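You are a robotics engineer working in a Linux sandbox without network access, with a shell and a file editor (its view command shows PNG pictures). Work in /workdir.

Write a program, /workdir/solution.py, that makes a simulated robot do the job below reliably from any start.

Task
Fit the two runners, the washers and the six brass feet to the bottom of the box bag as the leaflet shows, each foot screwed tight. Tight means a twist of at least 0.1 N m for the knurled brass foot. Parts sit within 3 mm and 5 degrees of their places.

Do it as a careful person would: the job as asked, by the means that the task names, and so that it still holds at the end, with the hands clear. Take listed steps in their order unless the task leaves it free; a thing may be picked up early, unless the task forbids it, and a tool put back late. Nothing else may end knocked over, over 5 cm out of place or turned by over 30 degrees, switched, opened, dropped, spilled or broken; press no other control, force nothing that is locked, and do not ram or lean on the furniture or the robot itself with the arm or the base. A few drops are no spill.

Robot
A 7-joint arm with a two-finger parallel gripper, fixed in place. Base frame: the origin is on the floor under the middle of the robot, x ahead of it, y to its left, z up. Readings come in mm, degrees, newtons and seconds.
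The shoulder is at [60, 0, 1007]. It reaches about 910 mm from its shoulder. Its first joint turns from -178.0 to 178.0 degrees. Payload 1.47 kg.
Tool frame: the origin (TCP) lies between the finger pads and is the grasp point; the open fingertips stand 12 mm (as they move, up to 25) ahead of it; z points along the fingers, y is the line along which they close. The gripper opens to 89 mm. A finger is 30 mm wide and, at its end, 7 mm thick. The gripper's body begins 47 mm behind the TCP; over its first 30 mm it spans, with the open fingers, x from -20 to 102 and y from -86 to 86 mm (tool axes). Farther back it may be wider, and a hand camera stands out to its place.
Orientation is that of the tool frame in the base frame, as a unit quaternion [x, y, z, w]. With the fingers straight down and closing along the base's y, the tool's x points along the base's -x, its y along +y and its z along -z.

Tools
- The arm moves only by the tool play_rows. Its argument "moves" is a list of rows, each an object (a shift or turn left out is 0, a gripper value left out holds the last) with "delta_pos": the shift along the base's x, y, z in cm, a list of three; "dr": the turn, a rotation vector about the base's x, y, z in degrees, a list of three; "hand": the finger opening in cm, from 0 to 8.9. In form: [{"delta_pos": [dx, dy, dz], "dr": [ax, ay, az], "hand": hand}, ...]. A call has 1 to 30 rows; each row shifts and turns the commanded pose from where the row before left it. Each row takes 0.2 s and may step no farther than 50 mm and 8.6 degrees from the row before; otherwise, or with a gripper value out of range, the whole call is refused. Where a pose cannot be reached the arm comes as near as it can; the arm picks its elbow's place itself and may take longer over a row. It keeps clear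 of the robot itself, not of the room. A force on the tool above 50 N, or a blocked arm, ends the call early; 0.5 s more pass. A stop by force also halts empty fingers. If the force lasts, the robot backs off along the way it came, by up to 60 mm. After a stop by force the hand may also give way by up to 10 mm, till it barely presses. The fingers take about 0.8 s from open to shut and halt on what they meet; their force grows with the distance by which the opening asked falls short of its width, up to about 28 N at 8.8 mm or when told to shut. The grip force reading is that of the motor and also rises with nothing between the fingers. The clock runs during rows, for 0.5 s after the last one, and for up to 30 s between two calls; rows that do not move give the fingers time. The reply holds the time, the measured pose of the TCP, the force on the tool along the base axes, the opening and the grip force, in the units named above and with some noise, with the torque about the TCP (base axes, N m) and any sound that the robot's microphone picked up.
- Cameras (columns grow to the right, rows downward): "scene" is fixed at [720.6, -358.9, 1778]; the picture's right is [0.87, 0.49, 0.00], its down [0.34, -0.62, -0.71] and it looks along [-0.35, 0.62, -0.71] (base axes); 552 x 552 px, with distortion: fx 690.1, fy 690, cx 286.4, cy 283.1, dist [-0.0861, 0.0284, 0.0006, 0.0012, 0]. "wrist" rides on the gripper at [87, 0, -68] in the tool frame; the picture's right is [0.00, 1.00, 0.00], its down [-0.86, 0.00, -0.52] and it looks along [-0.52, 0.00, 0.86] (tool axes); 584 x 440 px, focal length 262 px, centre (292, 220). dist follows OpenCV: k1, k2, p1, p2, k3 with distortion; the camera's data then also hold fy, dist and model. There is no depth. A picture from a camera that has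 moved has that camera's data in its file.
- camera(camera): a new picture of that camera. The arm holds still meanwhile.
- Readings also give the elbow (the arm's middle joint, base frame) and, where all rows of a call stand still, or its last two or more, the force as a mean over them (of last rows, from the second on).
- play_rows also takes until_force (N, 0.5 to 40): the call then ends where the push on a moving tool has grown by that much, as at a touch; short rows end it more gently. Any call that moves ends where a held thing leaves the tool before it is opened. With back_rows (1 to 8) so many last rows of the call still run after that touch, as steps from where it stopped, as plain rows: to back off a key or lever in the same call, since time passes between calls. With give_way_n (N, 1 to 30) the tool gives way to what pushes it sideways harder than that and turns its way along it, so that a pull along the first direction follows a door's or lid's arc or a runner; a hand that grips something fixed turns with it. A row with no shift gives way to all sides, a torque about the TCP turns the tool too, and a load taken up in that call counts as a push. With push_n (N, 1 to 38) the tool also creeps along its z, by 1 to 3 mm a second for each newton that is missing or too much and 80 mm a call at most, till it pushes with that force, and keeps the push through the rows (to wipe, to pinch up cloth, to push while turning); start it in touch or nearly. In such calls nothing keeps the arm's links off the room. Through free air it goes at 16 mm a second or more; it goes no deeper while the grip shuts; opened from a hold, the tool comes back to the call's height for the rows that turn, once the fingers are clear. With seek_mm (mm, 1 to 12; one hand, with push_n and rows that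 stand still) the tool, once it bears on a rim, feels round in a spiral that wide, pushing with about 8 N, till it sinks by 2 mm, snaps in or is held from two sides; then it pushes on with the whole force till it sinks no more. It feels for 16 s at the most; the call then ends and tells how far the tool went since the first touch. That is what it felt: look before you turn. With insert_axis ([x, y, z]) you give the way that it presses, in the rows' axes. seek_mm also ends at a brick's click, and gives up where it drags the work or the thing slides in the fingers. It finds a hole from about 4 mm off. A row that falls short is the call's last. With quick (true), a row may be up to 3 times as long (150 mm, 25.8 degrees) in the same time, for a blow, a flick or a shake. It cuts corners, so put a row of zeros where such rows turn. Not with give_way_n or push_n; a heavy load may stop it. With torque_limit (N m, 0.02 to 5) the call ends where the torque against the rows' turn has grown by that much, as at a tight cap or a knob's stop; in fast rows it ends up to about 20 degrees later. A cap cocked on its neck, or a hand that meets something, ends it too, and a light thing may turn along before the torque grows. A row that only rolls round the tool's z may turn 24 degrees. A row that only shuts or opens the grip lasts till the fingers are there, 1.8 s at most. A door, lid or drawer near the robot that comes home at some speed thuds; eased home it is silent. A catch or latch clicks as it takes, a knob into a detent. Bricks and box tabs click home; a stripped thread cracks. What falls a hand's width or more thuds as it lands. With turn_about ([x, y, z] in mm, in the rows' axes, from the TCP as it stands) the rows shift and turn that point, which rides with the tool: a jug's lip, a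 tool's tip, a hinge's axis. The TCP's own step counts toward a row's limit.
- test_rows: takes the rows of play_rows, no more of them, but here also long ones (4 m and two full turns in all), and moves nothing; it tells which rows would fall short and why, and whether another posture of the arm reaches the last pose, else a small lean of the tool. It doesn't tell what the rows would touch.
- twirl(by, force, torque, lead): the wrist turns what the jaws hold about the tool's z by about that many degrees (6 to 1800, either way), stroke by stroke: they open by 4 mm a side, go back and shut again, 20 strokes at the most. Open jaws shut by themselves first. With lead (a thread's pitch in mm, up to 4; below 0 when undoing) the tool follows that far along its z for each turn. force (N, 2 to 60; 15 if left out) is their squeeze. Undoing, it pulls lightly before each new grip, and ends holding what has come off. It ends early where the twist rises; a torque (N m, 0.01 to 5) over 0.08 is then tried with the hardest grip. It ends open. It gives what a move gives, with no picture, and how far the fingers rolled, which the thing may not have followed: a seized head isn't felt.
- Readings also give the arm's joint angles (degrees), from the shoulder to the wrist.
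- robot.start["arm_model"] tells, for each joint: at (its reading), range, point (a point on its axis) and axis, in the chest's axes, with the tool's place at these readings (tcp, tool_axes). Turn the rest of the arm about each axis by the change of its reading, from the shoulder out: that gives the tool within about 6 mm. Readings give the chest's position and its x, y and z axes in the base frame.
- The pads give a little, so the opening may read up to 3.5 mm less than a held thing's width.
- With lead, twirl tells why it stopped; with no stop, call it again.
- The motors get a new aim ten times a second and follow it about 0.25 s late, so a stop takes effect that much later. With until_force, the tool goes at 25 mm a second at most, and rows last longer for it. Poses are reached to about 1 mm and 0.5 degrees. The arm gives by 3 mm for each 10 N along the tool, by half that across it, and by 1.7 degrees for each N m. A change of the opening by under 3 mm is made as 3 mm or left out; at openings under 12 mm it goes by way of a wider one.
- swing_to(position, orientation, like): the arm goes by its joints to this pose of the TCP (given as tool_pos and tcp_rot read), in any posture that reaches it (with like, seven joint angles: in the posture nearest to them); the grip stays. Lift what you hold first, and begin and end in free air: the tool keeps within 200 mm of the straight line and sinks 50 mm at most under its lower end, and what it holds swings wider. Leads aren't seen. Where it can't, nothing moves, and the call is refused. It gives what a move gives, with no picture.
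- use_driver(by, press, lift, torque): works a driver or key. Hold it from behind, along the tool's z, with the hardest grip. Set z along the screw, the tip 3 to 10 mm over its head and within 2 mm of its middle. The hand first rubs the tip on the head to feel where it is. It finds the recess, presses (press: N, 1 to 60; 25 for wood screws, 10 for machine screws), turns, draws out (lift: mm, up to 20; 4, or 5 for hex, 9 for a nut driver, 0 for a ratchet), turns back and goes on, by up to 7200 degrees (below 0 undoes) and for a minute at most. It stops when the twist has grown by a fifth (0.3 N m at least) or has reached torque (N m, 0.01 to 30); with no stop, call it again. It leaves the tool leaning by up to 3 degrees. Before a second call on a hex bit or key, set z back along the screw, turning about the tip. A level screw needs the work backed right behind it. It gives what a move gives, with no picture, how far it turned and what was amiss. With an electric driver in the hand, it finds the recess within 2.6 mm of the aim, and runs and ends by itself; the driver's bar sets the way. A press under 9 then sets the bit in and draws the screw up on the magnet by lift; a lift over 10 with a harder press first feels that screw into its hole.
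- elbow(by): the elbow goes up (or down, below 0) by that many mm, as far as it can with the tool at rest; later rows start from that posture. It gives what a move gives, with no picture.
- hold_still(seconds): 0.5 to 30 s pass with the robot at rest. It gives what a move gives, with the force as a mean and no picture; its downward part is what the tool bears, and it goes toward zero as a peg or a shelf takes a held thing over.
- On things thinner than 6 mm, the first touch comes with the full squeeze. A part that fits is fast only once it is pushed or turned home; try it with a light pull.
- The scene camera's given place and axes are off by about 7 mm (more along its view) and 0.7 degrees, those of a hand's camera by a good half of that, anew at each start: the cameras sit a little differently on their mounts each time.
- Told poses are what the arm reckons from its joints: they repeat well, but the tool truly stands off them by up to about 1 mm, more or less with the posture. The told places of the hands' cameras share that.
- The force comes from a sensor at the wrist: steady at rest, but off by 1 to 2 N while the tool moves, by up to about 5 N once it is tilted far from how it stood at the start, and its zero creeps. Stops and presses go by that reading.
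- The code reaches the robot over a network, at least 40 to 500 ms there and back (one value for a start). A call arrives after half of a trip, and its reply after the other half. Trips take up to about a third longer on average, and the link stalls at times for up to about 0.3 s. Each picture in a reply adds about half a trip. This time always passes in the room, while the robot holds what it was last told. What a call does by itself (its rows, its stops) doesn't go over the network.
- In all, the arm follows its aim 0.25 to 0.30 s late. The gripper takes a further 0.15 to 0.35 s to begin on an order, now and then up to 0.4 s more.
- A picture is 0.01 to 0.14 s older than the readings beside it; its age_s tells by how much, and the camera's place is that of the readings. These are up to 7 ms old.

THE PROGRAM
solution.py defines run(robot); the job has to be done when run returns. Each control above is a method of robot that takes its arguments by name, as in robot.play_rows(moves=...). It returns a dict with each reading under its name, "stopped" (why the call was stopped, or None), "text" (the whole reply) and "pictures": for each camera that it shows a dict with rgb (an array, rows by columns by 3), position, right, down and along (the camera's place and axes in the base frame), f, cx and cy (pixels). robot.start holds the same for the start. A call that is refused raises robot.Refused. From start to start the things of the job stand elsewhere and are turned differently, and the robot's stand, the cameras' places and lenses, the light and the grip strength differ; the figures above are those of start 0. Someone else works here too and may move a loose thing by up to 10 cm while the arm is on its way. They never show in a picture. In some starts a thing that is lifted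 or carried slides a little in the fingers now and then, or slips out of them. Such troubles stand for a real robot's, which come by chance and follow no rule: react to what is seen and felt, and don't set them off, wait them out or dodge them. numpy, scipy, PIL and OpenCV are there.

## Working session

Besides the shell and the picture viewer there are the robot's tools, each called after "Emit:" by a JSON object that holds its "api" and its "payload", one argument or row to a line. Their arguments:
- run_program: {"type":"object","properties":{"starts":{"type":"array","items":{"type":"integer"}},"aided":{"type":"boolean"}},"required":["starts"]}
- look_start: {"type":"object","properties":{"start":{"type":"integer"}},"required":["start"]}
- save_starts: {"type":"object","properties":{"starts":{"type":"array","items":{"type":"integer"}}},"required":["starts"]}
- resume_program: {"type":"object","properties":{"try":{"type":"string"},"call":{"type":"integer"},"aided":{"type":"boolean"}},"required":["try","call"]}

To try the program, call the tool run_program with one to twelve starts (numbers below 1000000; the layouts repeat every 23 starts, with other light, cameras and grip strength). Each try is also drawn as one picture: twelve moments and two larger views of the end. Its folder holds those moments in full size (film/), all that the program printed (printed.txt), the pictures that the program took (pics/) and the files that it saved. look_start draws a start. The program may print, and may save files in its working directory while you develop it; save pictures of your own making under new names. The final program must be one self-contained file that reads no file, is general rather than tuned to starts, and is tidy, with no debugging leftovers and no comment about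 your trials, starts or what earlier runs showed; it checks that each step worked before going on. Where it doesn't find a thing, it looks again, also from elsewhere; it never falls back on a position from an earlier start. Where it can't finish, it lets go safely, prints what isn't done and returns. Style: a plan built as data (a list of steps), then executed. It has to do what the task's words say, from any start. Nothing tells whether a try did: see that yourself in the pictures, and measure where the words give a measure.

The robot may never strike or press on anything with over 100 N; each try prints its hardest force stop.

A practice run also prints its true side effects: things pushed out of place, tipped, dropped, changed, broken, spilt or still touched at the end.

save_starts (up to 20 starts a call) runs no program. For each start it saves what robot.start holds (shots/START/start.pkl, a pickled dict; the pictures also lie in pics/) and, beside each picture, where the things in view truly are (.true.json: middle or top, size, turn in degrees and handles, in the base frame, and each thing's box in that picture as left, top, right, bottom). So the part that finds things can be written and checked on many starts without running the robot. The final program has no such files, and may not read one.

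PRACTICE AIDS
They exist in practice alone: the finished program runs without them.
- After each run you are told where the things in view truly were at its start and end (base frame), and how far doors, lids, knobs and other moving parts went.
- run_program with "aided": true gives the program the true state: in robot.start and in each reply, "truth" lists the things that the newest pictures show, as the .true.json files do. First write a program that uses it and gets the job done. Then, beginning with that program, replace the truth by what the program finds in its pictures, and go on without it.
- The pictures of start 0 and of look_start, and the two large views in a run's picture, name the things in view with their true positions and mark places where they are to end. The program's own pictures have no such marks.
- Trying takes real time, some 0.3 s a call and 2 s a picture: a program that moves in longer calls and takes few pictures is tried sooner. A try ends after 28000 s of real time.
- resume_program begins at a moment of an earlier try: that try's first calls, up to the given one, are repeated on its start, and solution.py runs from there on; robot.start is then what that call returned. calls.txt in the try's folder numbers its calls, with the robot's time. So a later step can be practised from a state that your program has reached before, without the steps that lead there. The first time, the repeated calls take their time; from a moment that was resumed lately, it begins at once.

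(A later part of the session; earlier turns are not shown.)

```bash
cd /workdir; ls; wc -l src/*; ls runs | tail -30; cat src/f_job*
```

```text
__pycache__
build.sh
dev
pics
runs
shots
solution.py
src
start0
  285 src/a_geometry.py
  358 src/b_vision.py
  228 src/c_terrain.py
  285 src/d_planning.py
   98 src/e_arm.py
  427 src/f_job.py
 1681 total
027_start7
027_start8
027_start9
028_start6
029_start10
029_start12
029_start13
029_start16
029_start17
029_start18
029_start19
029_start21
029_start22
029_start4
029_start6
029_start7
030_start16
031_start5
032_start23
032_start24
032_start25
032_start26
032_start27
032_start29
032_start30
032_start31
032_start32
032_start33
032_start34
032_start36
# ---------------------------------------------------------------------------------------------
# The job

class Job:
    """The actions of which the plan is made, and what has been learnt on the way."""

    def __init__(self, robot):
        self.arm = Arm(robot)
        self.mount, self.grey = np.zeros(6), np.full(3, 120.0)
        self.frame = self.top = self.planner = None
        self.stock = None       # the loose parts, if they are known
        self.hold = None        # the part between the jaws
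        self.visit = None       # the visit on which the hand is, while it is low down
        self.misses = []        # (place, pose) of the tries that came to nothing
        self.unchecked = False  # whether a part was left at the present seat without being seen there
        self.surveys = 0
        self.fitted = []

    # Moving about

    def look(self):
        return View(self.arm.picture(), self.mount, self.grey)

    def rejoin(self):
        """Lay the visit's path through the pose that the hand has. Returns how far up it that is."""
        aim, visit = self.arm.aim, self.visit
        risen = (aim.place - visit.pose.place)[2] / visit.way[2]
        visit = replace(visit, pose=aim.leant(-risen * visit.nod))
        self.visit = visit.shifted(aim.place - visit.backed(risen).place)
        return risen

    def leave(self):
        """Come back up the way the hand went down."""
        if self.visit:
            risen, visit, self.visit = self.rejoin(), self.visit, None
            self.arm.move(*visit.path(risen, max(visit.length, risen + 5), 28))

    def go(self, pose):
        self.leave()
        if self.arm.contorted:
            self.straighten()
        self.arm.move(*self.route(pose))
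        self.arm.lift_elbow()

    def route(self, pose):
        return self.planner.route(self.arm.aim, pose, round(self.arm.width), self.hold)

    def home(self):
        azimuth = self.arm.body.azimuth(self.frame.origin)
        return Pose(self.arm.body.shoulder * [1, 1, 0] + 380 * heading(azimuth) + UP * (CRUISE + 90), azimuth)

    def straighten(self):
        """Bring the arm back to its plain posture, well above the bench."""
        arm, home = self.arm, self.home()
        arm.lift_elbow()
        if arm.contorted:
            if arm.follow(self.route(home)):
                arm.move(arm.aim.shifted(UP * (home.place - arm.aim.place)[2]))
            arm.lift_elbow()
            with suppress(Refusal):
                arm.swing(home)

    def enter(self, visit, short):
        """Go in along a visit's path until `short` of its pose; where it is tight, by feel."""
        self.go(visit.backed(visit.length))
        if not self.hold and abs(self.arm.width - visit.opening) > 1:
            self.arm.grip(visit.opening)
        self.visit = visit
        self.arm.move(*visit.path(visit.length, short), **({"until_force": 6} if visit.room < 5 else {}))

    def within_reach(self, pose):
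        inward = unit((self.arm.body.shoulder - pose.place) * [1, 1, 0])
        while self.arm.body.slack(pose) < 15 and (self.arm.body.shoulder - pose.place) @ inward > 400:
            pose = pose.shifted(10 * inward)
        return pose

    # Finding things

    def hover(self, spot):
        """Look straight down on a spot from high up."""
        azimuth = self.arm.body.azimuth(spot)
        self.arm.swing(self.within_reach(
            Pose(spot * [1, 1, 0] - 70 * heading(azimuth) + UP * LOOKOUT, azimuth, CAMERA_PITCH)))
        return find_leather(self.look())

    def sightings(self):
        """Patches of leather: in the fixed camera's picture, then on a sweep over the bench."""
        yield max((find_leather(View(picture)) for picture in (self.arm.picture("scene"), self.arm.picture())),
                  key=len)
        for azimuth in (0, -35, 35):
            yield self.hover(self.arm.body.shoulder + 450 * heading(azimuth))

    def find_bag(self):
        """Set up the bench frame from the outline of the bag."""
        self.arm.move(self.arm.aim.shifted(UP * max(LOOKOUT - self.arm.aim.place[2], 0)))
        for leather in self.sightings():
            if len(leather) < 500:
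                continue
            leather = self.hover(leather.mean(axis=0))
            if len(leather) < 500:
                continue
            middle, sides, angle = cv2.minAreaRect(leather[:, :2].astype(np.float32))
            if np.allclose(np.sort(sides), np.multiply(BAG_HALF, 2), atol=45):
                azimuth = self.arm.body.azimuth(np.r_[middle, 0])
                across = angle + (90 if sides[0] > sides[1] else 0)
                self.frame = Frame(middle, azimuth + (across - azimuth + 90) % 180 - 90)
                return
        raise Setback("the bag is not seen")

    def tour(self, stations):
        """Pictures from poses in the bench frame that are above everything."""
        pictures = []
        for *place, yaw, pitch in stations:
            self.arm.move(self.within_reach(Pose(self.frame.world(place), self.frame.yaw + yaw, pitch)))
            pictures.append(self.arm.picture())
            self.arm.lift_elbow()
        return pictures

    def overview(self):
        """Pictures of the whole bench, from other places each time."""
        shift = 30 * heading(135 * self.surveys) * (self.surveys > 0)
        self.surveys += 1
        return self.tour([(*(place + shift), 0, CAMERA_PITCH) for place in OVERVIEW])

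    def get_bearings(self):
        """Find the bag, calibrate the hand's camera on its studs and map the bench."""
        self.find_bag()
        far = self.overview()
        self.grey = table_colour([View(picture) for picture in far], self.frame)
        views = [View(picture, grey=self.grey) for picture in far + self.tour(STUD_VIEWS)]
        self.mount, self.frame, self.top = calibrate(views, self.frame)
        self.map(views[:len(far)])

    def map(self, views):
        bench = Grid(self.frame, (-300, 280), (-440, 380), 1.5)
        parts = [adjust(part, views, 5 * np.eye(3))[0] for kind in STACK for part in detect(views, kind, bench, TABLE)
                 if (np.abs(self.frame.local(part.place)[:2]) > CRADLE_HALF).any()]
        self.planner = Planner(self.arm.body, Terrain(views, self.frame, self.top, parts + self.fitted))
        bag = Grid(self.frame, (-130, 130), (-190, 190), 1.5)
        parts += [part for kind in (RUNNER, FOOT) for part in detect(views, kind, bag, self.top)]
        parts += stray_washers(views, self.frame, self.top, self.fitted)
        self.stock = [part for part in parts if not any(part.near(seat) for seat in self.fitted)]

    def choose(self, kind):
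        """The loose part to take next: one on the bag, else the outer runner or the clearest part."""
        if self.stock is None or not any(part.kind is kind for part in self.stock):
            self.go(self.home())
            self.arm.grip(WIDE_OPEN)
            self.map([View(picture, self.mount, self.grey) for picture in self.overview()])
        parts = [part for part in self.stock if part.kind is kind]
        if not parts:
            raise Setback(f"no loose {kind.name} is seen")
        return min(parts, key=lambda part: (len(self.missed(part)), not self.planner.terrain.on_bag(part.place),
                                            self.frame.local(part.place)[0] * (kind is RUNNER)))

    def examine(self, rough):
        """Look closely at a part from two sides. Returns its exact pose, or None if it is not there."""
        views = []
        for pose in self.planner.lookouts(rough, len(self.missed(rough))):
            self.go(pose)
            views.append(self.look())
        return locate(rough, views)

    def missed(self, part):
        return [pose for place, pose in self.misses if norm(place - part.place) < 12]

    # Taking and setting down

    def pick(self, kind):
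        """Take a loose part and lift it clear."""
        arm = self.arm
        rough = self.choose(kind)
        shunned = [pose for pose in self.missed(rough) if pose]
        stock, self.stock = self.stock, None
        self.misses.append((rough.place, None))
        self.planner.terrain.take(rough)
        others = [other for other in stock if other is not rough]
        for other in others:
            if not self.planner.terrain.on_bag(other.place):
                self.planner.terrain.put(other)
        self.leave()
        arm.grip(kind.width + GAP)
        part = self.examine(rough)
        if not part:
            raise Setback(f"the {kind.name} is not where it was seen")
        visit = self.planner.grasp(part, shunned)
        self.enter(visit, 30)
        shift = self.last_look(part)
        part, self.visit = part.nudged(shift), visit.shifted(shift)
        self.misses[-1] = (rough.place, visit.pose)
        short = arm.feel(self.visit.path(30, 0, 2), 5)
        if short > 3:
            raise Setback(f"the fingers met something {short:.0f} mm above the {kind.name}")
        arm.grip(0)
        if abs(arm.width - kind.width) > 3:
            raise Setback(f"the jaws shut to {arm.width:.0f} mm instead of on the {kind.name}")
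        self.hold = Hold.of(part, arm.pose)
        self.leave()
        self.check_grip()
        self.misses.pop()
        self.stock = others

    def last_look(self, part):
        """Make sure that the part is still there. Returns how far it is from where it was seen."""
        view = self.look()
        if self.planner.terrain.hides(view.place, part.place):
            return np.zeros(3)
        fit, error, _ = adjust(part, [view], 2 * np.eye(3)[:2], slacks=(6, 1))
        if error > 1.2 or norm(fit.place - part.place) > 4:
            raise Setback(f"the {part.kind.name} has moved")
        return fit.place - part.place

    def check_grip(self):
        if abs(self.arm.width - self.hold.kind.width) > 4:
            kind, self.hold = self.hold.kind, None
            raise Setback(f"the {kind.name} has slipped out of the fingers")

    def let_go(self):
        self.arm.grip(self.visit.opening)
        self.hold = None

    def set_down(self):
        """Put the held part on the bag, between the studs, from where it can be taken squarely."""
        taken = [part.place for part in self.stock or ()]
        visit = self.planner.resting_place(self.hold, self.top, taken)
        self.enter(visit, 10)
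        self.check_grip()
        self.arm.feel(visit.path(10, -3, 1), 2.5)
        part = self.hold.part(self.arm.pose)
        self.let_go()
        self.leave()
        if self.stock is not None:
            place = np.r_[part.place[:2], self.top + part.kind.height / 2]
            self.stock.append(Part(part.kind, place, about_z(bearing(part.turn.apply([1, 0, 0])))))

    # Fitting

    def seat(self, kind, spot):
        """A part as it is to end up."""
        below = sum(other.height for other in STACK[:STACK.index(kind)])
        spot = (spot[0], 0) if kind is RUNNER else spot
        return Part(kind, self.frame.world([*spot, self.top + below + kind.height / 2]),
                    about_z(self.frame.yaw + 90))

    def ready(self, hold, leeway=1.0):
        """Whether a part is held so that it can go on a stud."""
        if hold.askew:
            return False
        if hold.kind is FOOT:
            return abs(hold.lean) < 3 * leeway and abs(hold.middle[0]) < 1.1 * leeway
        return abs(hold.lean) <= MAX_LEAN + leeway

    def bag_shift(self, view, seat):
        """How far the studs by a seat appear from where the bench frame has them."""
        shifts = []
        for spot in product(STUD_ROWS, STUD_COLUMNS):
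            tip = self.frame.world([*spot, self.top + STUD_LENGTH])
            stack = sum(kind.height for kind in STACK
                        if any(self.seat(kind, spot).near(part) for part in self.fitted))
            across, along = np.abs(self.frame.local(tip) - self.frame.local(seat.place))[:2]
            if across > 1 if seat.kind is RUNNER else across + along < 1:
                fit, error, _ = adjust(Part(stud(stack), tip), [view], 2 * np.eye(3)[:2], slacks=(5, 1))
                if error < 1.2:
                    shifts.append(fit.place - tip)
        if not shifts:
            raise Setback("the stud is not where it was")
        return np.median(shifts, axis=0)

    def sight_hold(self):
        """See how the part lies in the jaws now. Returns the picture, and the part as it shows there."""
        self.check_grip()
        view, pose = self.look(), self.arm.pose
        expected = self.hold.part(pose)
        sight, across = unit(expected.place - view.place), pose.axes[1]
        held, error, _ = adjust(expected, [view], [2 * np.cross(sight, across), 0.5 * across, 0.5 * sight],
                                [1.5 * across], slacks=(8, 1))
        if error <= 1.2:
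            self.hold = Hold.of(held, pose)
        self.hold = replace(self.hold, askew=error > 1.2 or norm(held.place - expected.place) > 3)
        return view, held

    def line_up(self, seat):
        """Hover over a seat and aim the visit exactly, by a picture of the held part and the studs."""
        arm, kind = self.arm, seat.kind
        self.enter(self.planner.fitting(self.hold, seat), self.top + STUD_LENGTH - seat.bottom + 22)
        view, held = self.sight_hold()
        if not self.ready(self.hold, leeway=2.0):
            raise Setback(f"the {kind.name} has slid in the jaws")
        level = replace(self.visit.pose, pitch=self.hold.lean) if kind is RUNNER else self.visit.pose
        goal = seat.place + self.bag_shift(view, seat) + arm.aim.place - arm.pose.place
        self.visit = replace(self.visit, pose=level.bringing(arm.pose.axes @ (held.place - arm.pose.place), goal))

    def lower(self, seat):
        """Put the held part on its stud, as far as it goes without force."""
        kind, entry = seat.kind, self.top + STUD_LENGTH - seat.bottom
        self.line_up(seat)
        self.arm.move(self.visit.backed(entry + 6), step=12)
        self.arm.feel(self.visit.path(entry + 6, -2, 1), 3)
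        if self.rejoin() < entry - 0.3:
            self.arm.settle()
        self.check_grip()
        if self.rejoin() > (3.5 if kind is RUNNER else entry - 0.8):
            raise Setback(f"the {kind.name} does not go on its stud")
        if kind is WASHER:
            self.sight_hold()
            if not self.ready(self.hold, leeway=10.0):
                raise Setback("the washer has tipped over on its stud")

    def tighten(self):
        """Screw down the foot that is between the jaws."""
        self.hold = None
        for _ in range(4):
            stopped = self.arm.act("twirl", by=1800, lead=THREAD_PITCH, torque=TORQUE)
            if stopped and "torque" in stopped:
                return
            if stopped:
                raise Setback(f"the foot was not screwed on: {stopped}")
        raise Setback("the foot does not get tight")

    def confirm(self, seat):
        """Rise a little and see that the part sits where it belongs."""
        risen = self.rejoin()
        self.arm.move(*self.visit.path(risen, risen + 25))
        outline = replace(seat, kind=replace(seat.kind, marks=seat.kind.marks[:1]))
        fit, error, _ = adjust(outline, [self.look()], 3 * np.eye(3)[:2], slacks=(8, 1))
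        if error > 1.2 or norm(fit.place - seat.place) > 2.5:
            raise Setback(f"the {seat.kind.name} does not sit in its place")

    def fetch(self, kind):
        """Get a part into the jaws so that it can go on a stud, by way of the bag if need be."""
        for _ in range(5):
            if not self.hold:
                self.pick(kind)
            if self.ready(self.hold):
                return
            self.set_down()
        raise Setback(f"the {kind.name} cannot be taken squarely")

    def resume(self, seat):
        """After a setback at a seat, look what is there. Returns whether the part is in place."""
        part = self.examine(seat)
        if not part or norm((part.place - seat.place)[:2]) > 2.5:
            return False
        if seat.kind is not FOOT:
            return abs(part.place[2] - seat.place[2]) < 2 and part.tilt < 4
        if part.tilt > 20:
            return False
        square = Hold(FOOT, UP * (FINGER_TIP + FOOT.side[0] + FOOT.tips), 0)
        self.enter(self.planner.fitting(square, part), 20)
        if self.arm.feel(self.visit.path(20, 0, 2), 5) > 3:
            raise Setback("the fingers do not get round the foot on its stud")
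        self.tighten()
        self.confirm(seat)
        return True

    def fit(self, kind, spot):
        seat = self.seat(kind, spot)
        if not (self.unchecked and self.resume(seat)):
            self.unchecked = False
            self.fetch(kind)
            self.lower(seat)
            stock, self.stock, self.unchecked = self.stock, None, True
            if kind is FOOT:
                self.tighten()
            else:
                self.let_go()
            self.confirm(seat)
            self.stock = stock
        self.leave()
        self.unchecked = False
        self.fitted.append(seat)
        self.planner.terrain.put(seat)

    def withdraw(self):
        """Set down whatever is still held and take the hand clear."""
        if self.hold:
            self.set_down()
        if self.planner:
            self.go(self.home())

    def recover(self):
        """Free the fingers unless they hold a part, and come up if the hand is low down."""
        if self.hold and abs(self.arm.width - self.hold.kind.width) > 4:
            self.hold = None
        if not self.hold and (self.arm.width < 10 or self.arm.reading["finger_force"] > 10):
            self.arm.grip(np.clip(self.arm.width + GAP, FOOT.width + GAP, WIDE_OPEN))
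        self.leave()


@dataclass(frozen=True)
class Step:
    title: str
    action: object
    arguments: tuple = ()


def make_plan():
    rows = dict(zip(("far", "near"), STUD_ROWS))
    columns = dict(zip(("left", "middle", "right"), STUD_COLUMNS))
    plan = [Step("find the bag and the parts", Job.get_bearings)]
    plan += [Step(f"lay the {row} runner", Job.fit, (RUNNER, (rows[row], 0))) for row in rows]
    for kind, verb in ((WASHER, "put on"), (FOOT, "screw on")):
        plan += [Step(f"{verb} the {row} {column} {kind.name}", Job.fit, (kind, (rows[row], columns[column])))
                 for row, column in product(rows, columns)]
    return plan


def attempt(job, step):
    """Carry out a step, trying again after setbacks. Returns whether it was done."""
    for _ in range(TRIES):
        try:
            job.recover()
            step.action(job, *step.arguments)
            return True
        except Setback as setback:
            print(f"{step.title}: {setback}")
    return False


def run(robot):
    job, plan = Job(robot), make_plan()
    while plan and attempt(job, plan[0]):
        plan.pop(0)
    last = Step("withdraw the hand", Job.withdraw)
    if not attempt(job, last):
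        plan.append(last)
    print("Not done: " + "; ".join(step.title for step in plan) if plan else "The job is done.")
```

```bash
cd /workdir; cat src/a_geometry.py src/b_vision.py
```

```text
"""Fit two runners, six washers and six brass feet to the studs of an upturned box bag.

Lengths are in mm, angles in degrees and forces in N. The bench frame has its origin under the
middle of the bag, x away from the robot and y along the bag, to the left.
"""
from contextlib import suppress
from dataclasses import dataclass, field, replace
from functools import cached_property, lru_cache
from itertools import combinations, islice, product

import cv2
import numpy as np
from scipy import ndimage
from scipy.optimize import differential_evolution, least_squares
from scipy.spatial.transform import Rotation as Rot

# The workplace.
TABLE = 740.0
BOARD = TABLE + 8
PEG_SHOULDER = TABLE + 16
BAG_TOP = TABLE + 123
CRADLE_TOP = TABLE + 62
TALLEST = TABLE + 272
BAG_HALF = (65, 118)
CRADLE_HALF = (83, 135)
LEAFLET_LEAN = 30.0
WALL_GAP = 22.0
STUD_ROWS = (37.0, -37.0)
STUD_COLUMNS = (85.0, 0.0, -85.0)
STUD_LENGTH = 19.0
THREAD_PITCH = 0.8

# The hand, in the tool frame.
FINGER_TIP = 25.0
FINGER_HALF = 15.0
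FINGER_THICKNESS = 7.0
FINGER_LINK = 55.0
WIDE_OPEN = 89.0
CAMERA = np.array([87.0, 0.0, -68.0])
CAMERA_PITCH = 31.0

# The arm: how far the links' axes lie off the lines from joint to joint.
ELBOW_CRANK = 22.9
FOREARM_CRANK = 12.8

GAP = 12.0                  # how much wider than a part the jaws open
PITCH_RANGE = (-30.0, 56.0)
MAX_ROLL = 20.0
MAX_LEAN = 14.0             # of the hand, when it puts a runner or washer on
MIN_GAP = 3.0               # between a finger and the part that it is to take
TIGHT = 20.0                # the cost above which a grasp is searched for more finely
MAX_TWIST = 145.0           # of the last joint
EASY_BEND = 25.0            # of the wrist, which may flip over when it is straight
MIN_BEND = 5.0
CRUISE = BAG_TOP + 77       # a height at which the hand clears the bag
LOOKOUT = TALLEST + 108     # a height at which the arm may swing about
TORQUE = 0.15               # N m
TRIES = 9
UP = np.array([0.0, 0.0, 1.0])

# Places in the bench frame from which the whole bench is seen, and poses close to the studs.
OVERVIEW = [np.array([x, y, TALLEST + 48]) for x, y in
            ((-210, 0), (-210, 190), (30, 190), (80, 0), (30, -250), (-210, -250), (-100, -60))]
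STUD_VIEWS = [(-60, 0, CRUISE, 0, 0), (0, 0, CRUISE - 10, -90, 0), (-30, 0, CRUISE - 10, 0, CAMERA_PITCH),
              (0, 0, CRUISE - 10, 90, 0)]


class Setback(Exception):
    """A try at a step has failed; the step may be tried again."""


class Refusal(Setback):
    """The robot has turned a call down, and nothing has moved."""


# ---------------------------------------------------------------------------------------------
# Geometry

def first(entry):
    return entry[0]


def heading(angle):
    return np.array([np.cos(np.radians(angle)), np.sin(np.radians(angle)), 0.0])


def bearing(vector):
    return np.degrees(np.arctan2(vector[1], vector[0]))


def wrap(angle):
    return (angle + 180) % 360 - 180


def norm(vectors):
    return np.linalg.norm(vectors, axis=-1)


def unit(vectors):
    return vectors / norm(vectors)[..., None]


def about_z(angle):
    return Rot.from_euler("z", angle, degrees=True)


def lathe(*profile, count=32):
    """Points on the rings (radius, height) of a turned body."""
    angles = np.linspace(0, 2 * np.pi, count, endpoint=False)
    return np.vstack([np.c_[r * np.cos(angles), r * np.sin(angles), np.full(count, z)]
                      for r, z in profile])


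@dataclass(frozen=True, eq=False)
class Pose:
    """A tool pose: fingers down and camera towards `yaw`; `pitch` lifts the camera's side."""
    place: np.ndarray
    yaw: float
    pitch: float = 0.0
    roll: float = 0.0

    @classmethod
    def of(cls, place, turn):
        yaw, dip, roll = (turn * Rot.from_quat([1, 0, 0, 0])).as_euler("ZYX", degrees=True)
        return cls(np.array(place, float), yaw, -dip, roll)

    @classmethod
    def read(cls, reading):
        return cls.of(reading["tool_pos"], Rot.from_quat(reading["tcp_rot"]))

    @cached_property
    def turn(self):
        upright = Rot.from_euler("ZYX", [self.yaw, -self.pitch, self.roll], degrees=True)
        return upright * Rot.from_quat([1, 0, 0, 0])

    @cached_property
    def axes(self):
        return self.turn.as_matrix().T

    def world(self, points):
        return self.place + points @ self.axes

    def shifted(self, shift):
        return replace(self, place=self.place + shift)

    def bringing(self, point, goal):
        """The same attitude, placed so that a point of the tool frame lies at `goal`."""
        return self.shifted(goal - self.world(point))

    def leant(self, twist):
        """Turned by a rotation vector about the point between the ends of the pads."""
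        if not np.any(twist):
            return self
        pivot = UP * (FINGER_TIP - 5)
        turned = Pose.of(self.place, Rot.from_rotvec(twist, degrees=True) * self.turn)
        return turned.bringing(pivot, self.world(pivot))


class Frame:
    """The bench frame; heights are the same as in the base frame."""

    def __init__(self, middle, yaw):
        self.origin = np.array([middle[0], middle[1], 0.0])
        self.yaw = yaw
        self.axes = about_z(yaw).as_matrix().T

    def world(self, points):
        return self.origin + np.asarray(points, float) @ self.axes

    def local(self, points):
        return (points - self.origin) @ self.axes.T


class Grid:
    """Square cells on the bench."""

    def __init__(self, frame, xs, ys, cell):
        self.frame, self.cell, self.corner = frame, cell, np.array([xs[0], ys[0]])
        self.x, self.y = np.meshgrid(np.arange(*xs, cell), np.arange(*ys, cell), indexing="ij")
        self.points = frame.world(np.dstack([self.x, self.y, np.zeros(self.x.shape)]))

    def index(self, points):
        return (self.frame.local(points)[..., :2] - self.corner) / self.cell

    def cells(self, points):
        index = np.rint(self.index(points)).astype(int)
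        return tuple(np.clip(index[..., k], 0, self.x.shape[k] - 1) for k in (0, 1))

    def box(self, half, radius=0.0, middle=(0, 0)):
        over = [np.maximum(np.abs(along - at) - size + radius, 0)
                for along, at, size in zip((self.x, self.y), middle, half)]
        return np.hypot(*over) <= radius


# ---------------------------------------------------------------------------------------------
# The parts

@dataclass(frozen=True, eq=False)
class Kind:
    """A sort of part. Its own frame has the origin in its middle and z along its hole."""
    name: str
    width: float        # between the jaws
    height: float
    side: tuple         # heights between which its side is straight
    tips: float         # how far above its underside the fingertips should end
    body: np.ndarray    # points on its surface
    marks: tuple        # (picture layer, points) of each convex shape that shows in pictures


RUNNER_BODY = np.vstack([lathe((13, -4), (13, 4), count=16) + [x, 0, 0] for x in (-92, 0, 92)])
RUNNER_HOLES = tuple(("dark", lathe((3, 4)) + [x, 0, 0]) for x in STUD_COLUMNS)
WASHER_BODY = lathe((12, -2), (12, 2))
FOOT_BODY = lathe((9, -6.75), (9, 3.5), (8.2, 5.4), (4, 6.75))

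RUNNER = Kind("runner", 26, 8, (-4, 4), -1.0, RUNNER_BODY, (("tan", RUNNER_BODY), *RUNNER_HOLES))
WASHER = Kind("washer", 24, 4, (-2, 2), -3.0, WASHER_BODY, (("dark", WASHER_BODY),))
FOOT = Kind("foot", 18, 13.5, (-6.75, 3.5), 2.5, FOOT_BODY, (("knurl", FOOT_BODY),))
STACK = (RUNNER, WASHER, FOOT)


def stud(stack):
    """What shows of a stud above a stack of parts and inside their hole; the origin is its tip."""
    length, sunk = STUD_LENGTH - stack, 1.5 if stack else 0
    body = lathe((2.5, -length - sunk), (2.5, -2), (1, 0))
    return Kind("stud", 5, length, (-length, -2), 0, body, (("brass", body),))


@dataclass(frozen=True, eq=False)
class Part:
    kind: Kind
    place: np.ndarray
    turn: Rot = Rot.identity()

    @property
    def axis(self):
        return self.turn.apply(UP)

    @property
    def tilt(self):
        return np.degrees(np.arccos(np.clip(self.axis[2], -1, 1)))

    @cached_property
    def body(self):
        return self.place + self.turn.apply(self.kind.body)

    @property
    def bottom(self):
        return self.body[:, 2].min()

    @property
    def top(self):
        return self.body[:, 2].max()

    def near(self, other):
        return self.kind is other.kind and norm(self.place - other.place) < 8

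    def marks(self):
        return [(cue, self.place + self.turn.apply(points)) for cue, points in self.kind.marks]

    def nudged(self, shift, twist=(0, 0, 0)):
        return Part(self.kind, self.place + shift, Rot.from_rotvec(twist, degrees=True) * self.turn)


@dataclass(frozen=True, eq=False)
class Hold:
    """A part between the jaws: its middle in the tool frame, and the pitch that sets it upright."""
    kind: Kind
    middle: np.ndarray
    lean: float
    askew: bool = False     # taken with the jaws at a slant or slid since, so that its pose is in doubt

    @classmethod
    def of(cls, part, pose):
        """The hold after the jaws have shut, pushing the part along its support to their middle."""
        across = pose.axes[1] * [1, 1, 0]
        offset = part.place - pose.place
        offset = offset - across * (pose.axes[1] @ offset) / (across @ across)
        x, _, z = pose.axes @ part.axis
        return cls(part.kind, pose.axes @ offset, np.degrees(np.arctan2(x, -z)), abs(pose.roll) > 2)

    def part(self, pose):
        level = Pose(np.zeros(3), 0, self.lean)
        return Part(self.kind, pose.world(self.middle), pose.turn * level.turn.inv())


# ---------------------------------------------------------------------------------------------
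# Pictures

@dataclass(frozen=True)
class Edges:
    """Points of a body's outline in one view, and the places where they were seen."""
    view: "View"
    points: np.ndarray
    normals: np.ndarray
    pixels: np.ndarray
    share: float

    def misses(self, points):
        return ((self.view.project(points) - self.pixels) * self.normals).sum(axis=1)


def disc(diameter):
    size = int(diameter) | 1
    return cv2.getStructuringElement(cv2.MORPH_ELLIPSE, (size, size))


class View:
    """A picture with its camera. Colours are taken relative to `grey`, the table's colour."""

    def __init__(self, picture, mount=np.zeros(6), grey=np.full(3, 120.0)):
        self.rgb = np.asarray(picture["rgb"], np.float32)
        self.size = np.array(self.rgb.shape[1::-1])
        self.told = (np.array(picture["position"], float),
                     np.column_stack([picture[name] for name in ("right", "down", "along")]))
        self.focal = np.array([picture["f"], picture.get("fy", picture["f"])])
        self.middle = np.array([picture["cx"], picture["cy"]])
        self.bend = np.array(picture.get("dist", (0, 0)), float)[:2]
        self.grey = grey
        self.remount(mount)

    def remount(self, mount):
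        """Correct the told camera pose by a shift and a turn in the camera's own axes."""
        place, axes = self.told
        self.place = place + axes @ mount[:3]
        self.axes = axes @ Rot.from_rotvec(mount[3:], degrees=True).as_matrix()

    def project(self, points):
        local = (points - self.place) @ self.axes
        flat = local[..., :2] / np.maximum(local[..., 2:], 1e-3)
        if self.bend.any():
            square = np.minimum((flat ** 2).sum(-1, keepdims=True), 1.0)
            flat = flat * (1 + self.bend[0] * square + self.bend[1] * square ** 2)
        return flat * self.focal + self.middle

    def shows(self, points):
        pixels = self.project(points)
        return ((pixels > 1) & (pixels < self.size - 2)).all(axis=-1)

    def sample(self, image, points):
        """The image's values at a 2-D array of points; 0 outside the picture."""
        pixels = np.clip(self.project(points), -9999, 9999).astype(np.float32)
        return cv2.remap(image.astype(np.float32), pixels[..., 0], pixels[..., 1], cv2.INTER_LINEAR)

    def lookup(self, mask, points):
        pixels = np.rint(np.clip(self.project(points), 0, self.size - 1)).astype(int)
        return mask[pixels[..., 1], pixels[..., 0]] & self.shows(points)

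    def colours(self, blur):
        smooth = (cv2.GaussianBlur(self.rgb, (0, 0), blur) + 4) / (self.grey + 4)
        return smooth.astype(np.float32).transpose(2, 0, 1)

    def tones(self, blur):
        """Redness, yellowness and brightness as logarithms of ratios; 0 on the table."""
        red, green, blue = np.log(self.colours(blur))
        return red - green, green - blue, green

    @cached_property
    def brass(self):
        red, green, blue = np.log(self.colours(0.5) + 0.03)
        return np.clip(2 * green - red - blue, 0, 0.45)

    @cached_property
    def knurl(self):
        """Brass, also where it mirrors the bag's leather."""
        red, _, blue = np.log(self.colours(0.5) + 0.03)
        return np.clip(red - blue - 0.8, self.brass, 0.45)

    @cached_property
    def dark(self):
        red, _, blue = self.colours(0.5)
        return 0.4 * blue - red

    @cached_property
    def tan(self):
        red, green, blue = np.log(self.colours(0.8) + 0.03)
        return np.clip(np.minimum(2 * (red - green - 0.17), green - blue), 0, 0.3)

    @cached_property
    def colourless(self):
        redness, yellowness, light = self.tones(1.0)
        return (np.hypot(redness - 0.05, yellowness - 0.03) < 0.17) & (light < -0.1)

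    @cached_property
    def black(self):
        redness, yellowness, light = self.tones(0.8)
        return (redness < 0.17) & (yellowness < 0.25) & (light < -0.35)

    def leather(self):
        redness, yellowness, _ = self.tones(1.0)
        return (redness > 0.2) & (yellowness < 0.35 * redness)

    def floors(self):
        """Masks of the bare table, and of table and wooden boards together."""
        redness, yellowness, light = self.tones(1.3)
        table = ((np.abs(redness + 0.005) < 0.033) & (np.abs(yellowness) < 0.05)
                 & (light > -0.8) & (light < 0.45))
        wood = (np.abs(redness - 0.22) < 0.065) & (np.abs(yellowness - 0.3) < 0.1) & (light > -0.7)
        table, wood = (ndimage.binary_opening(mask, np.ones((4, 4))) for mask in (table, wood))
        return table, ndimage.binary_closing(table | wood, np.ones((5, 5)))

    def rim(self, body, count=36):
        """Evenly spaced points of a convex body's outline, with their outward normals."""
        pixels = self.project(body)
        corners = cv2.convexHull(pixels.astype(np.float32), returnPoints=False).ravel()
        corners = np.r_[corners, corners[0]]
        lengths = np.r_[0, np.cumsum(norm(np.diff(pixels[corners], axis=0)))]
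        marks = (np.arange(count) + 0.5) / count * lengths[-1]
        points = np.column_stack([np.interp(marks, lengths, column) for column in body[corners].T])
        along = np.diff(pixels[corners], axis=0)[np.searchsorted(lengths, marks) - 1]
        return points, unit(along[:, ::-1] * [1, -1])

    def edges(self, cue, body, slack):
        """Where `cue` falls off around a body that is up to `slack` pixels from its given place."""
        if self.shows(body).mean() < 0.6:
            return None
        points, normals = self.rim(body)
        points, normals = points[self.shows(points)], normals[self.shows(points)]
        image, pixels = getattr(self, cue), self.project(points)
        softness = 1.3 if norm(body - self.place).mean() < 135 else 0.8

        def fall(places):
            inner, outer = (cv2.remap(image, (places + step * normals).astype(np.float32), None,
                                      cv2.INTER_LINEAR) for step in (-softness, softness))
            return inner - outer

        shifts = np.array(list(product(range(-slack, slack + 1), repeat=2)))
        fits = np.sqrt(np.maximum(fall(pixels + shifts[:, None]), 0)).mean(axis=1)
        pixels = pixels + shifts[fits.argmax()]
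        steps = np.arange(-3, 3.01, 0.25)[:, None]
        falls = np.maximum(fall(pixels + steps[..., None] * normals), 1e-6)
        peaks = (falls * np.exp(-steps ** 2 / 16)).argmax(axis=0)
        weights = falls ** 3 * (np.abs(steps - steps[peaks, 0]) < 1.3)
        pixels = pixels + ((weights * steps).sum(axis=0) / weights.sum(axis=0))[:, None] * normals
        sharp = (falls.max(axis=0) > 0.08) & (np.abs(steps[peaks, 0]) < 2.9)
        if sharp.mean() < 0.4:
            return None
        return Edges(self, points[sharp], normals[sharp], pixels[sharp], sharp.mean())


def find_leather(view):
    """Points of the largest patch of maroon leather, taken to lie level with the bag's bottom."""
    grid = Grid(Frame((0, 0), 0), (-900, 1000), (-1000, 1000), 2.0)
    mask = ndimage.binary_opening(view.sample(view.leather(), grid.points + UP * BAG_TOP) > 0.5,
                                  np.ones((9, 9)))
    labels, count = ndimage.label(mask)
    if not count:
        return np.zeros((0, 3))
    return grid.points[labels == 1 + np.bincount(labels.ravel())[1:].argmax()]


def table_colour(views, frame):
    """The commonest colour around the bag."""
    points = Grid(frame, (-230, 130), (-300, 300), 6.0).points + UP * TABLE
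    colours = np.vstack([view.sample(cv2.GaussianBlur(view.rgb, (0, 0), 1.5), points)[view.shows(points)]
                         for view in views])
    hues = -np.diff(np.log(colours + 4))
    counts, edges = np.histogramdd(hues, [np.arange(-0.4, 0.4, 0.01)] * 2)
    peak = np.unravel_index(ndimage.gaussian_filter(counts, 1).argmax(), counts.shape)
    return np.median(colours[norm(hues - edges[0][list(peak)] - 0.005) < 0.03], axis=0)


def calibrate(views, frame):
    """Fit the camera's mounting error and the bag's place to the studs' outlines in all views."""
    bodies = [stud(0).body + [x, y, STUD_LENGTH] for x, y in product(STUD_ROWS, STUD_COLUMNS)]

    def misfit(guess):
        for view in views:
            view.remount(guess[:6])
        bag = Frame(guess[6:8], guess[9])
        misses = [edges.misses(bag.world(points + UP * guess[8])) + guess[10] for edges, points in seen]
        return np.concatenate(misses + [guess[:6] * 0.05])

    guess = np.r_[np.zeros(6), frame.origin[:2], BAG_TOP, frame.yaw, 0.0]
    for slack in (22, 6, 1):
        frame, top = Frame(guess[6:8], guess[9]), UP * guess[8]
        found = [view.edges("brass", frame.world(body + top), slack) for view in views for body in bodies]
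        seen = [(edges, frame.local(edges.points) - top) for edges in found if edges]
        if len(seen) < 20:
            raise Setback("the studs are not seen")
        guess = least_squares(misfit, guess, loss="cauchy", f_scale=0.25 + slack / 4).x
        error = np.median(np.abs(misfit(guess)))
    if error > 0.7:
        raise Setback("the studs do not agree between the pictures")
    return guess[:6], Frame(guess[6:8], guess[9]), guess[8]


def spots(view, kind, grid, level):
    """Where round marks of a kind's size and colour appear, if they are at this level; two feet may touch."""
    diameter = np.ptp(kind.marks[-1][1][:, 0]) / grid.cell
    points = grid.points + UP * level
    cue = view.sample(view.brass if kind is FOOT else -view.colours(0.5)[0], points)
    if kind is FOOT:
        mask, fitting, sizes = cue > 0.24, np.ones_like(cue), (0.65, 1.55)
    elif kind is WASHER:
        mask = cue > 0.72 * cv2.morphologyEx(cue, cv2.MORPH_OPEN, disc(1.5 * diameter))
        fitting, sizes = view.sample(view.colourless, points), (0.8, 1.3)
    else:
        mask = cue > 0.82 * cv2.morphologyEx(cue, cv2.MORPH_OPEN, disc(2.2 * diameter))
        fitting, sizes = view.sample(view.tan > 0.2, points), (0.6, 1.7)
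    mask = ndimage.binary_opening(ndimage.binary_fill_holes(mask), disc(0.5 * diameter))
    fitting = ndimage.uniform_filter(fitting, int(17 / grid.cell))
    found = []
    for contour in cv2.findContours(mask.astype(np.uint8), cv2.RETR_EXTERNAL, cv2.CHAIN_APPROX_NONE)[0]:
        (column, row), across, angle = cv2.minAreaRect(contour)
        short, long = (np.sort(across) + 1) / diameter
        if not sizes[0] < short < sizes[1] or fitting[int(row), int(column)] <= 0.5:
            continue
        ends = [0] if long < sizes[1] else [-0.5, 0.5] if kind is FOOT and long < 2 * sizes[1] else []
        along = heading(angle + 90 * np.argmax(across))[1::-1] * (long - 1.1) * diameter
        found += [grid.frame.world([*(grid.corner + ([row, column] + end * along) * grid.cell), level])
                  for end in ends]
    return found


def triangulate(views, kind, grid, level):
    """Marks near this level on which at least two views agree."""
    rays = [(view.place, spot) for view in views for spot in spots(view, kind, grid, level)]
    if not rays:
        return []
    eyes, hits = np.array(rays).transpose(1, 0, 2)
    across = np.eye(3) - np.einsum("ni,nj->nij", unit(hits - eyes), unit(hits - eyes))

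    def crossing(chosen):
        return np.linalg.solve(across[chosen].sum(0), np.einsum("nij,nj->i", across[chosen], hits[chosen]))

    options = []
    for pair in map(list, combinations(range(len(rays)), 2)):
        if norm(np.diff(hits[pair], axis=0)) < 20 and norm(np.diff(eyes[pair], axis=0)) > 40:
            misses = norm(np.einsum("nij,nj->ni", across, crossing(pair) - hits))
            if misses[pair].max() < 1.5 and abs(crossing(pair)[2] - level) < 16:
                options.append(((misses < 3).sum() - misses[pair].max(), crossing(misses < 3)))
    marks = []
    for _, mark in sorted(options, key=lambda option: -option[0]):
        if all(norm((mark - other)[:2]) > 14 for other in marks):
            marks.append(mark)
    return marks


def detect(views, kind, grid, level):
    """Parts of a kind that lie on or a little above this level, the clearest first."""
    marks = triangulate(views, kind, grid, level + 10)
    if kind is RUNNER:
        parts = [Part(kind, (one + other - UP * kind.height) / 2, about_z(bearing(one - other)))
                 for one, other in combinations(marks, 2)
                 if abs(norm(one - other) - np.ptp(STUD_COLUMNS)) < 4
                 and norm(marks - (one + other) / 2).min() < 5]
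    else:
        parts = [Part(kind, mark) for mark in marks]
    found = []
    for part in parts:
        fits = [adjust(part, [view], 5 * view.axes.T[:2], slacks=(2,))[1] for view in views]
        if np.sort(fits)[1] < 1.1:
            found.append((np.sort(fits)[1], part))
    return [part for _, part in sorted(found, key=first)]


def stray_washers(views, frame, top, fitted):
    """Roughly where loose washers are on the bag, however they lie: it is black there in most views."""
    grid = Grid(frame, *[(4 - half, half - 4) for half in BAG_HALF], 1.5)
    points = grid.points + UP * (top + 9)
    votes = sum(view.sample(view.black, points) for view in views)
    black = votes > 0.65 * np.maximum(sum(view.shows(points) for view in views), 3)
    for part in fitted:
        black &= (part.kind is RUNNER) | (norm((points - part.place)[..., :2]) > 15)
    labels, count = ndimage.label(ndimage.binary_opening(black, np.ones((2, 2))))
    patches = [points[labels == label + 1] for label in range(count)]
    return [Part(WASHER, patch.mean(axis=0) - 2 * UP) for patch in patches if len(patch) >= 15]


def adjust(part, views, shifts, twists=(), slacks=(6, 1)):
    """Fit a part to its edges; `shifts` and `twists` are the motions to be expected of it.

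    Returns the part, the mean miss in pixels and the number of views that showed it.
    """
    shifts, twists = np.reshape(shifts, (-1, 3)), np.reshape(twists, (-1, 3))
    amounts = np.zeros(len(shifts) + len(twists) + 1)

    def moved(by):
        return part.nudged(by[:len(shifts)] @ shifts, by[len(shifts):-1] @ twists)

    def misfit(by):
        trial = moved(by)
        misses = [edges.misses(trial.place + trial.turn.apply(points)) for edges, points in seen]
        return np.r_[np.concatenate(misses) + by[-1] / 4, by]

    for slack in slacks:
        fitted = moved(amounts)
        found = [view.edges(cue, points, slack) for view in views for cue, points in fitted.marks()]
        seen = [(edges, fitted.turn.inv().apply(edges.points - fitted.place)) for edges in found if edges]
        if not seen:
            return part, np.inf, 0
        amounts = least_squares(misfit, amounts, loss="soft_l1", f_scale=0.4, xtol=1e-3, ftol=1e-3).x
    error = np.minimum(np.abs(misfit(amounts)[:-len(amounts)]), 2).mean()
    share = np.mean([edges.share for edges, _ in seen])
    return moved(amounts), error + (1 - share), len({edges.view for edges, _ in seen})


def hole_contrast(foot, views):
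    """How much darker than its surroundings the hole is, where the pose would put it in sight."""
    ring = foot.place + foot.turn.apply(np.vstack([lathe((r, FOOT.side[0]), count=8) for r in (1, 5)]))
    contrasts = []
    for view in views:
        if -foot.axis @ unit(view.place - foot.place) > 0.4:
            hole, face = np.median(view.sample(view.rgb[..., 0], ring.reshape(2, 8, 3)), axis=1)
            contrasts.append(1 - hole / max(face, 1))
    return np.mean(contrasts) if contrasts else None


def attitudes(part):
    """The ways in which a loose part may lie, the likeliest first."""
    if part.kind is RUNNER:
        return [part]
    others = ([(180, 0), *product([90], range(0, 360, 60))] if part.kind is FOOT
              else product((45, 90), range(0, 360, 45)))
    return [replace(part, turn=Rot.from_euler("yz", angles, degrees=True)) for angles in [(0, 0), *others]]


def locate(rough, views):
    """A part's exact pose from two or more views, or None if they do not show it there."""
    anywhere, fits = 10 * np.eye(3), []
    for guess in attitudes(rough):
        guess = adjust(guess, views, anywhere, 10 * UP, slacks=(10,))[0]
        fit, error, count = adjust(guess, views, anywhere, 20 * np.eye(3), slacks=(2, 1, 0))
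        contrast = hole_contrast(fit, views) if rough.kind is FOOT else None
        doubt = 0 if contrast is None else np.clip(0.3 - contrast, -0.2, 0.3)
        fits.append((error + doubt if count >= 2 and norm(fit.place - rough.place) < 13 else np.inf, fit))
        if rough.kind is WASHER and fits[-1][0] < 0.5:
            break
    error, part = min(fits, key=first)
    if error > 1.0:
        return None
    if part.kind is WASHER and part.tilt > 90:
        part = replace(part, turn=part.turn * Rot.from_quat([1, 0, 0, 0]))
    lean = part.tilt - 90 * round(part.tilt / 90)
    resting = part.nudged(np.zeros(3), unit(np.cross(part.axis, UP) + 1e-9) * lean)
    resting, resting_error, _ = adjust(resting, views, anywhere, 20 * UP, slacks=(1, 0))
    if abs(lean) > (4 if part.kind is RUNNER else 12) and error < 0.75 * resting_error:
        return part
    if part.kind is WASHER and abs(resting.bottom - PEG_SHOULDER) < 2:
        return adjust(resting.nudged(UP * (PEG_SHOULDER - resting.bottom)), views, anywhere[:2], slacks=(1,))[0]
    return resting
```

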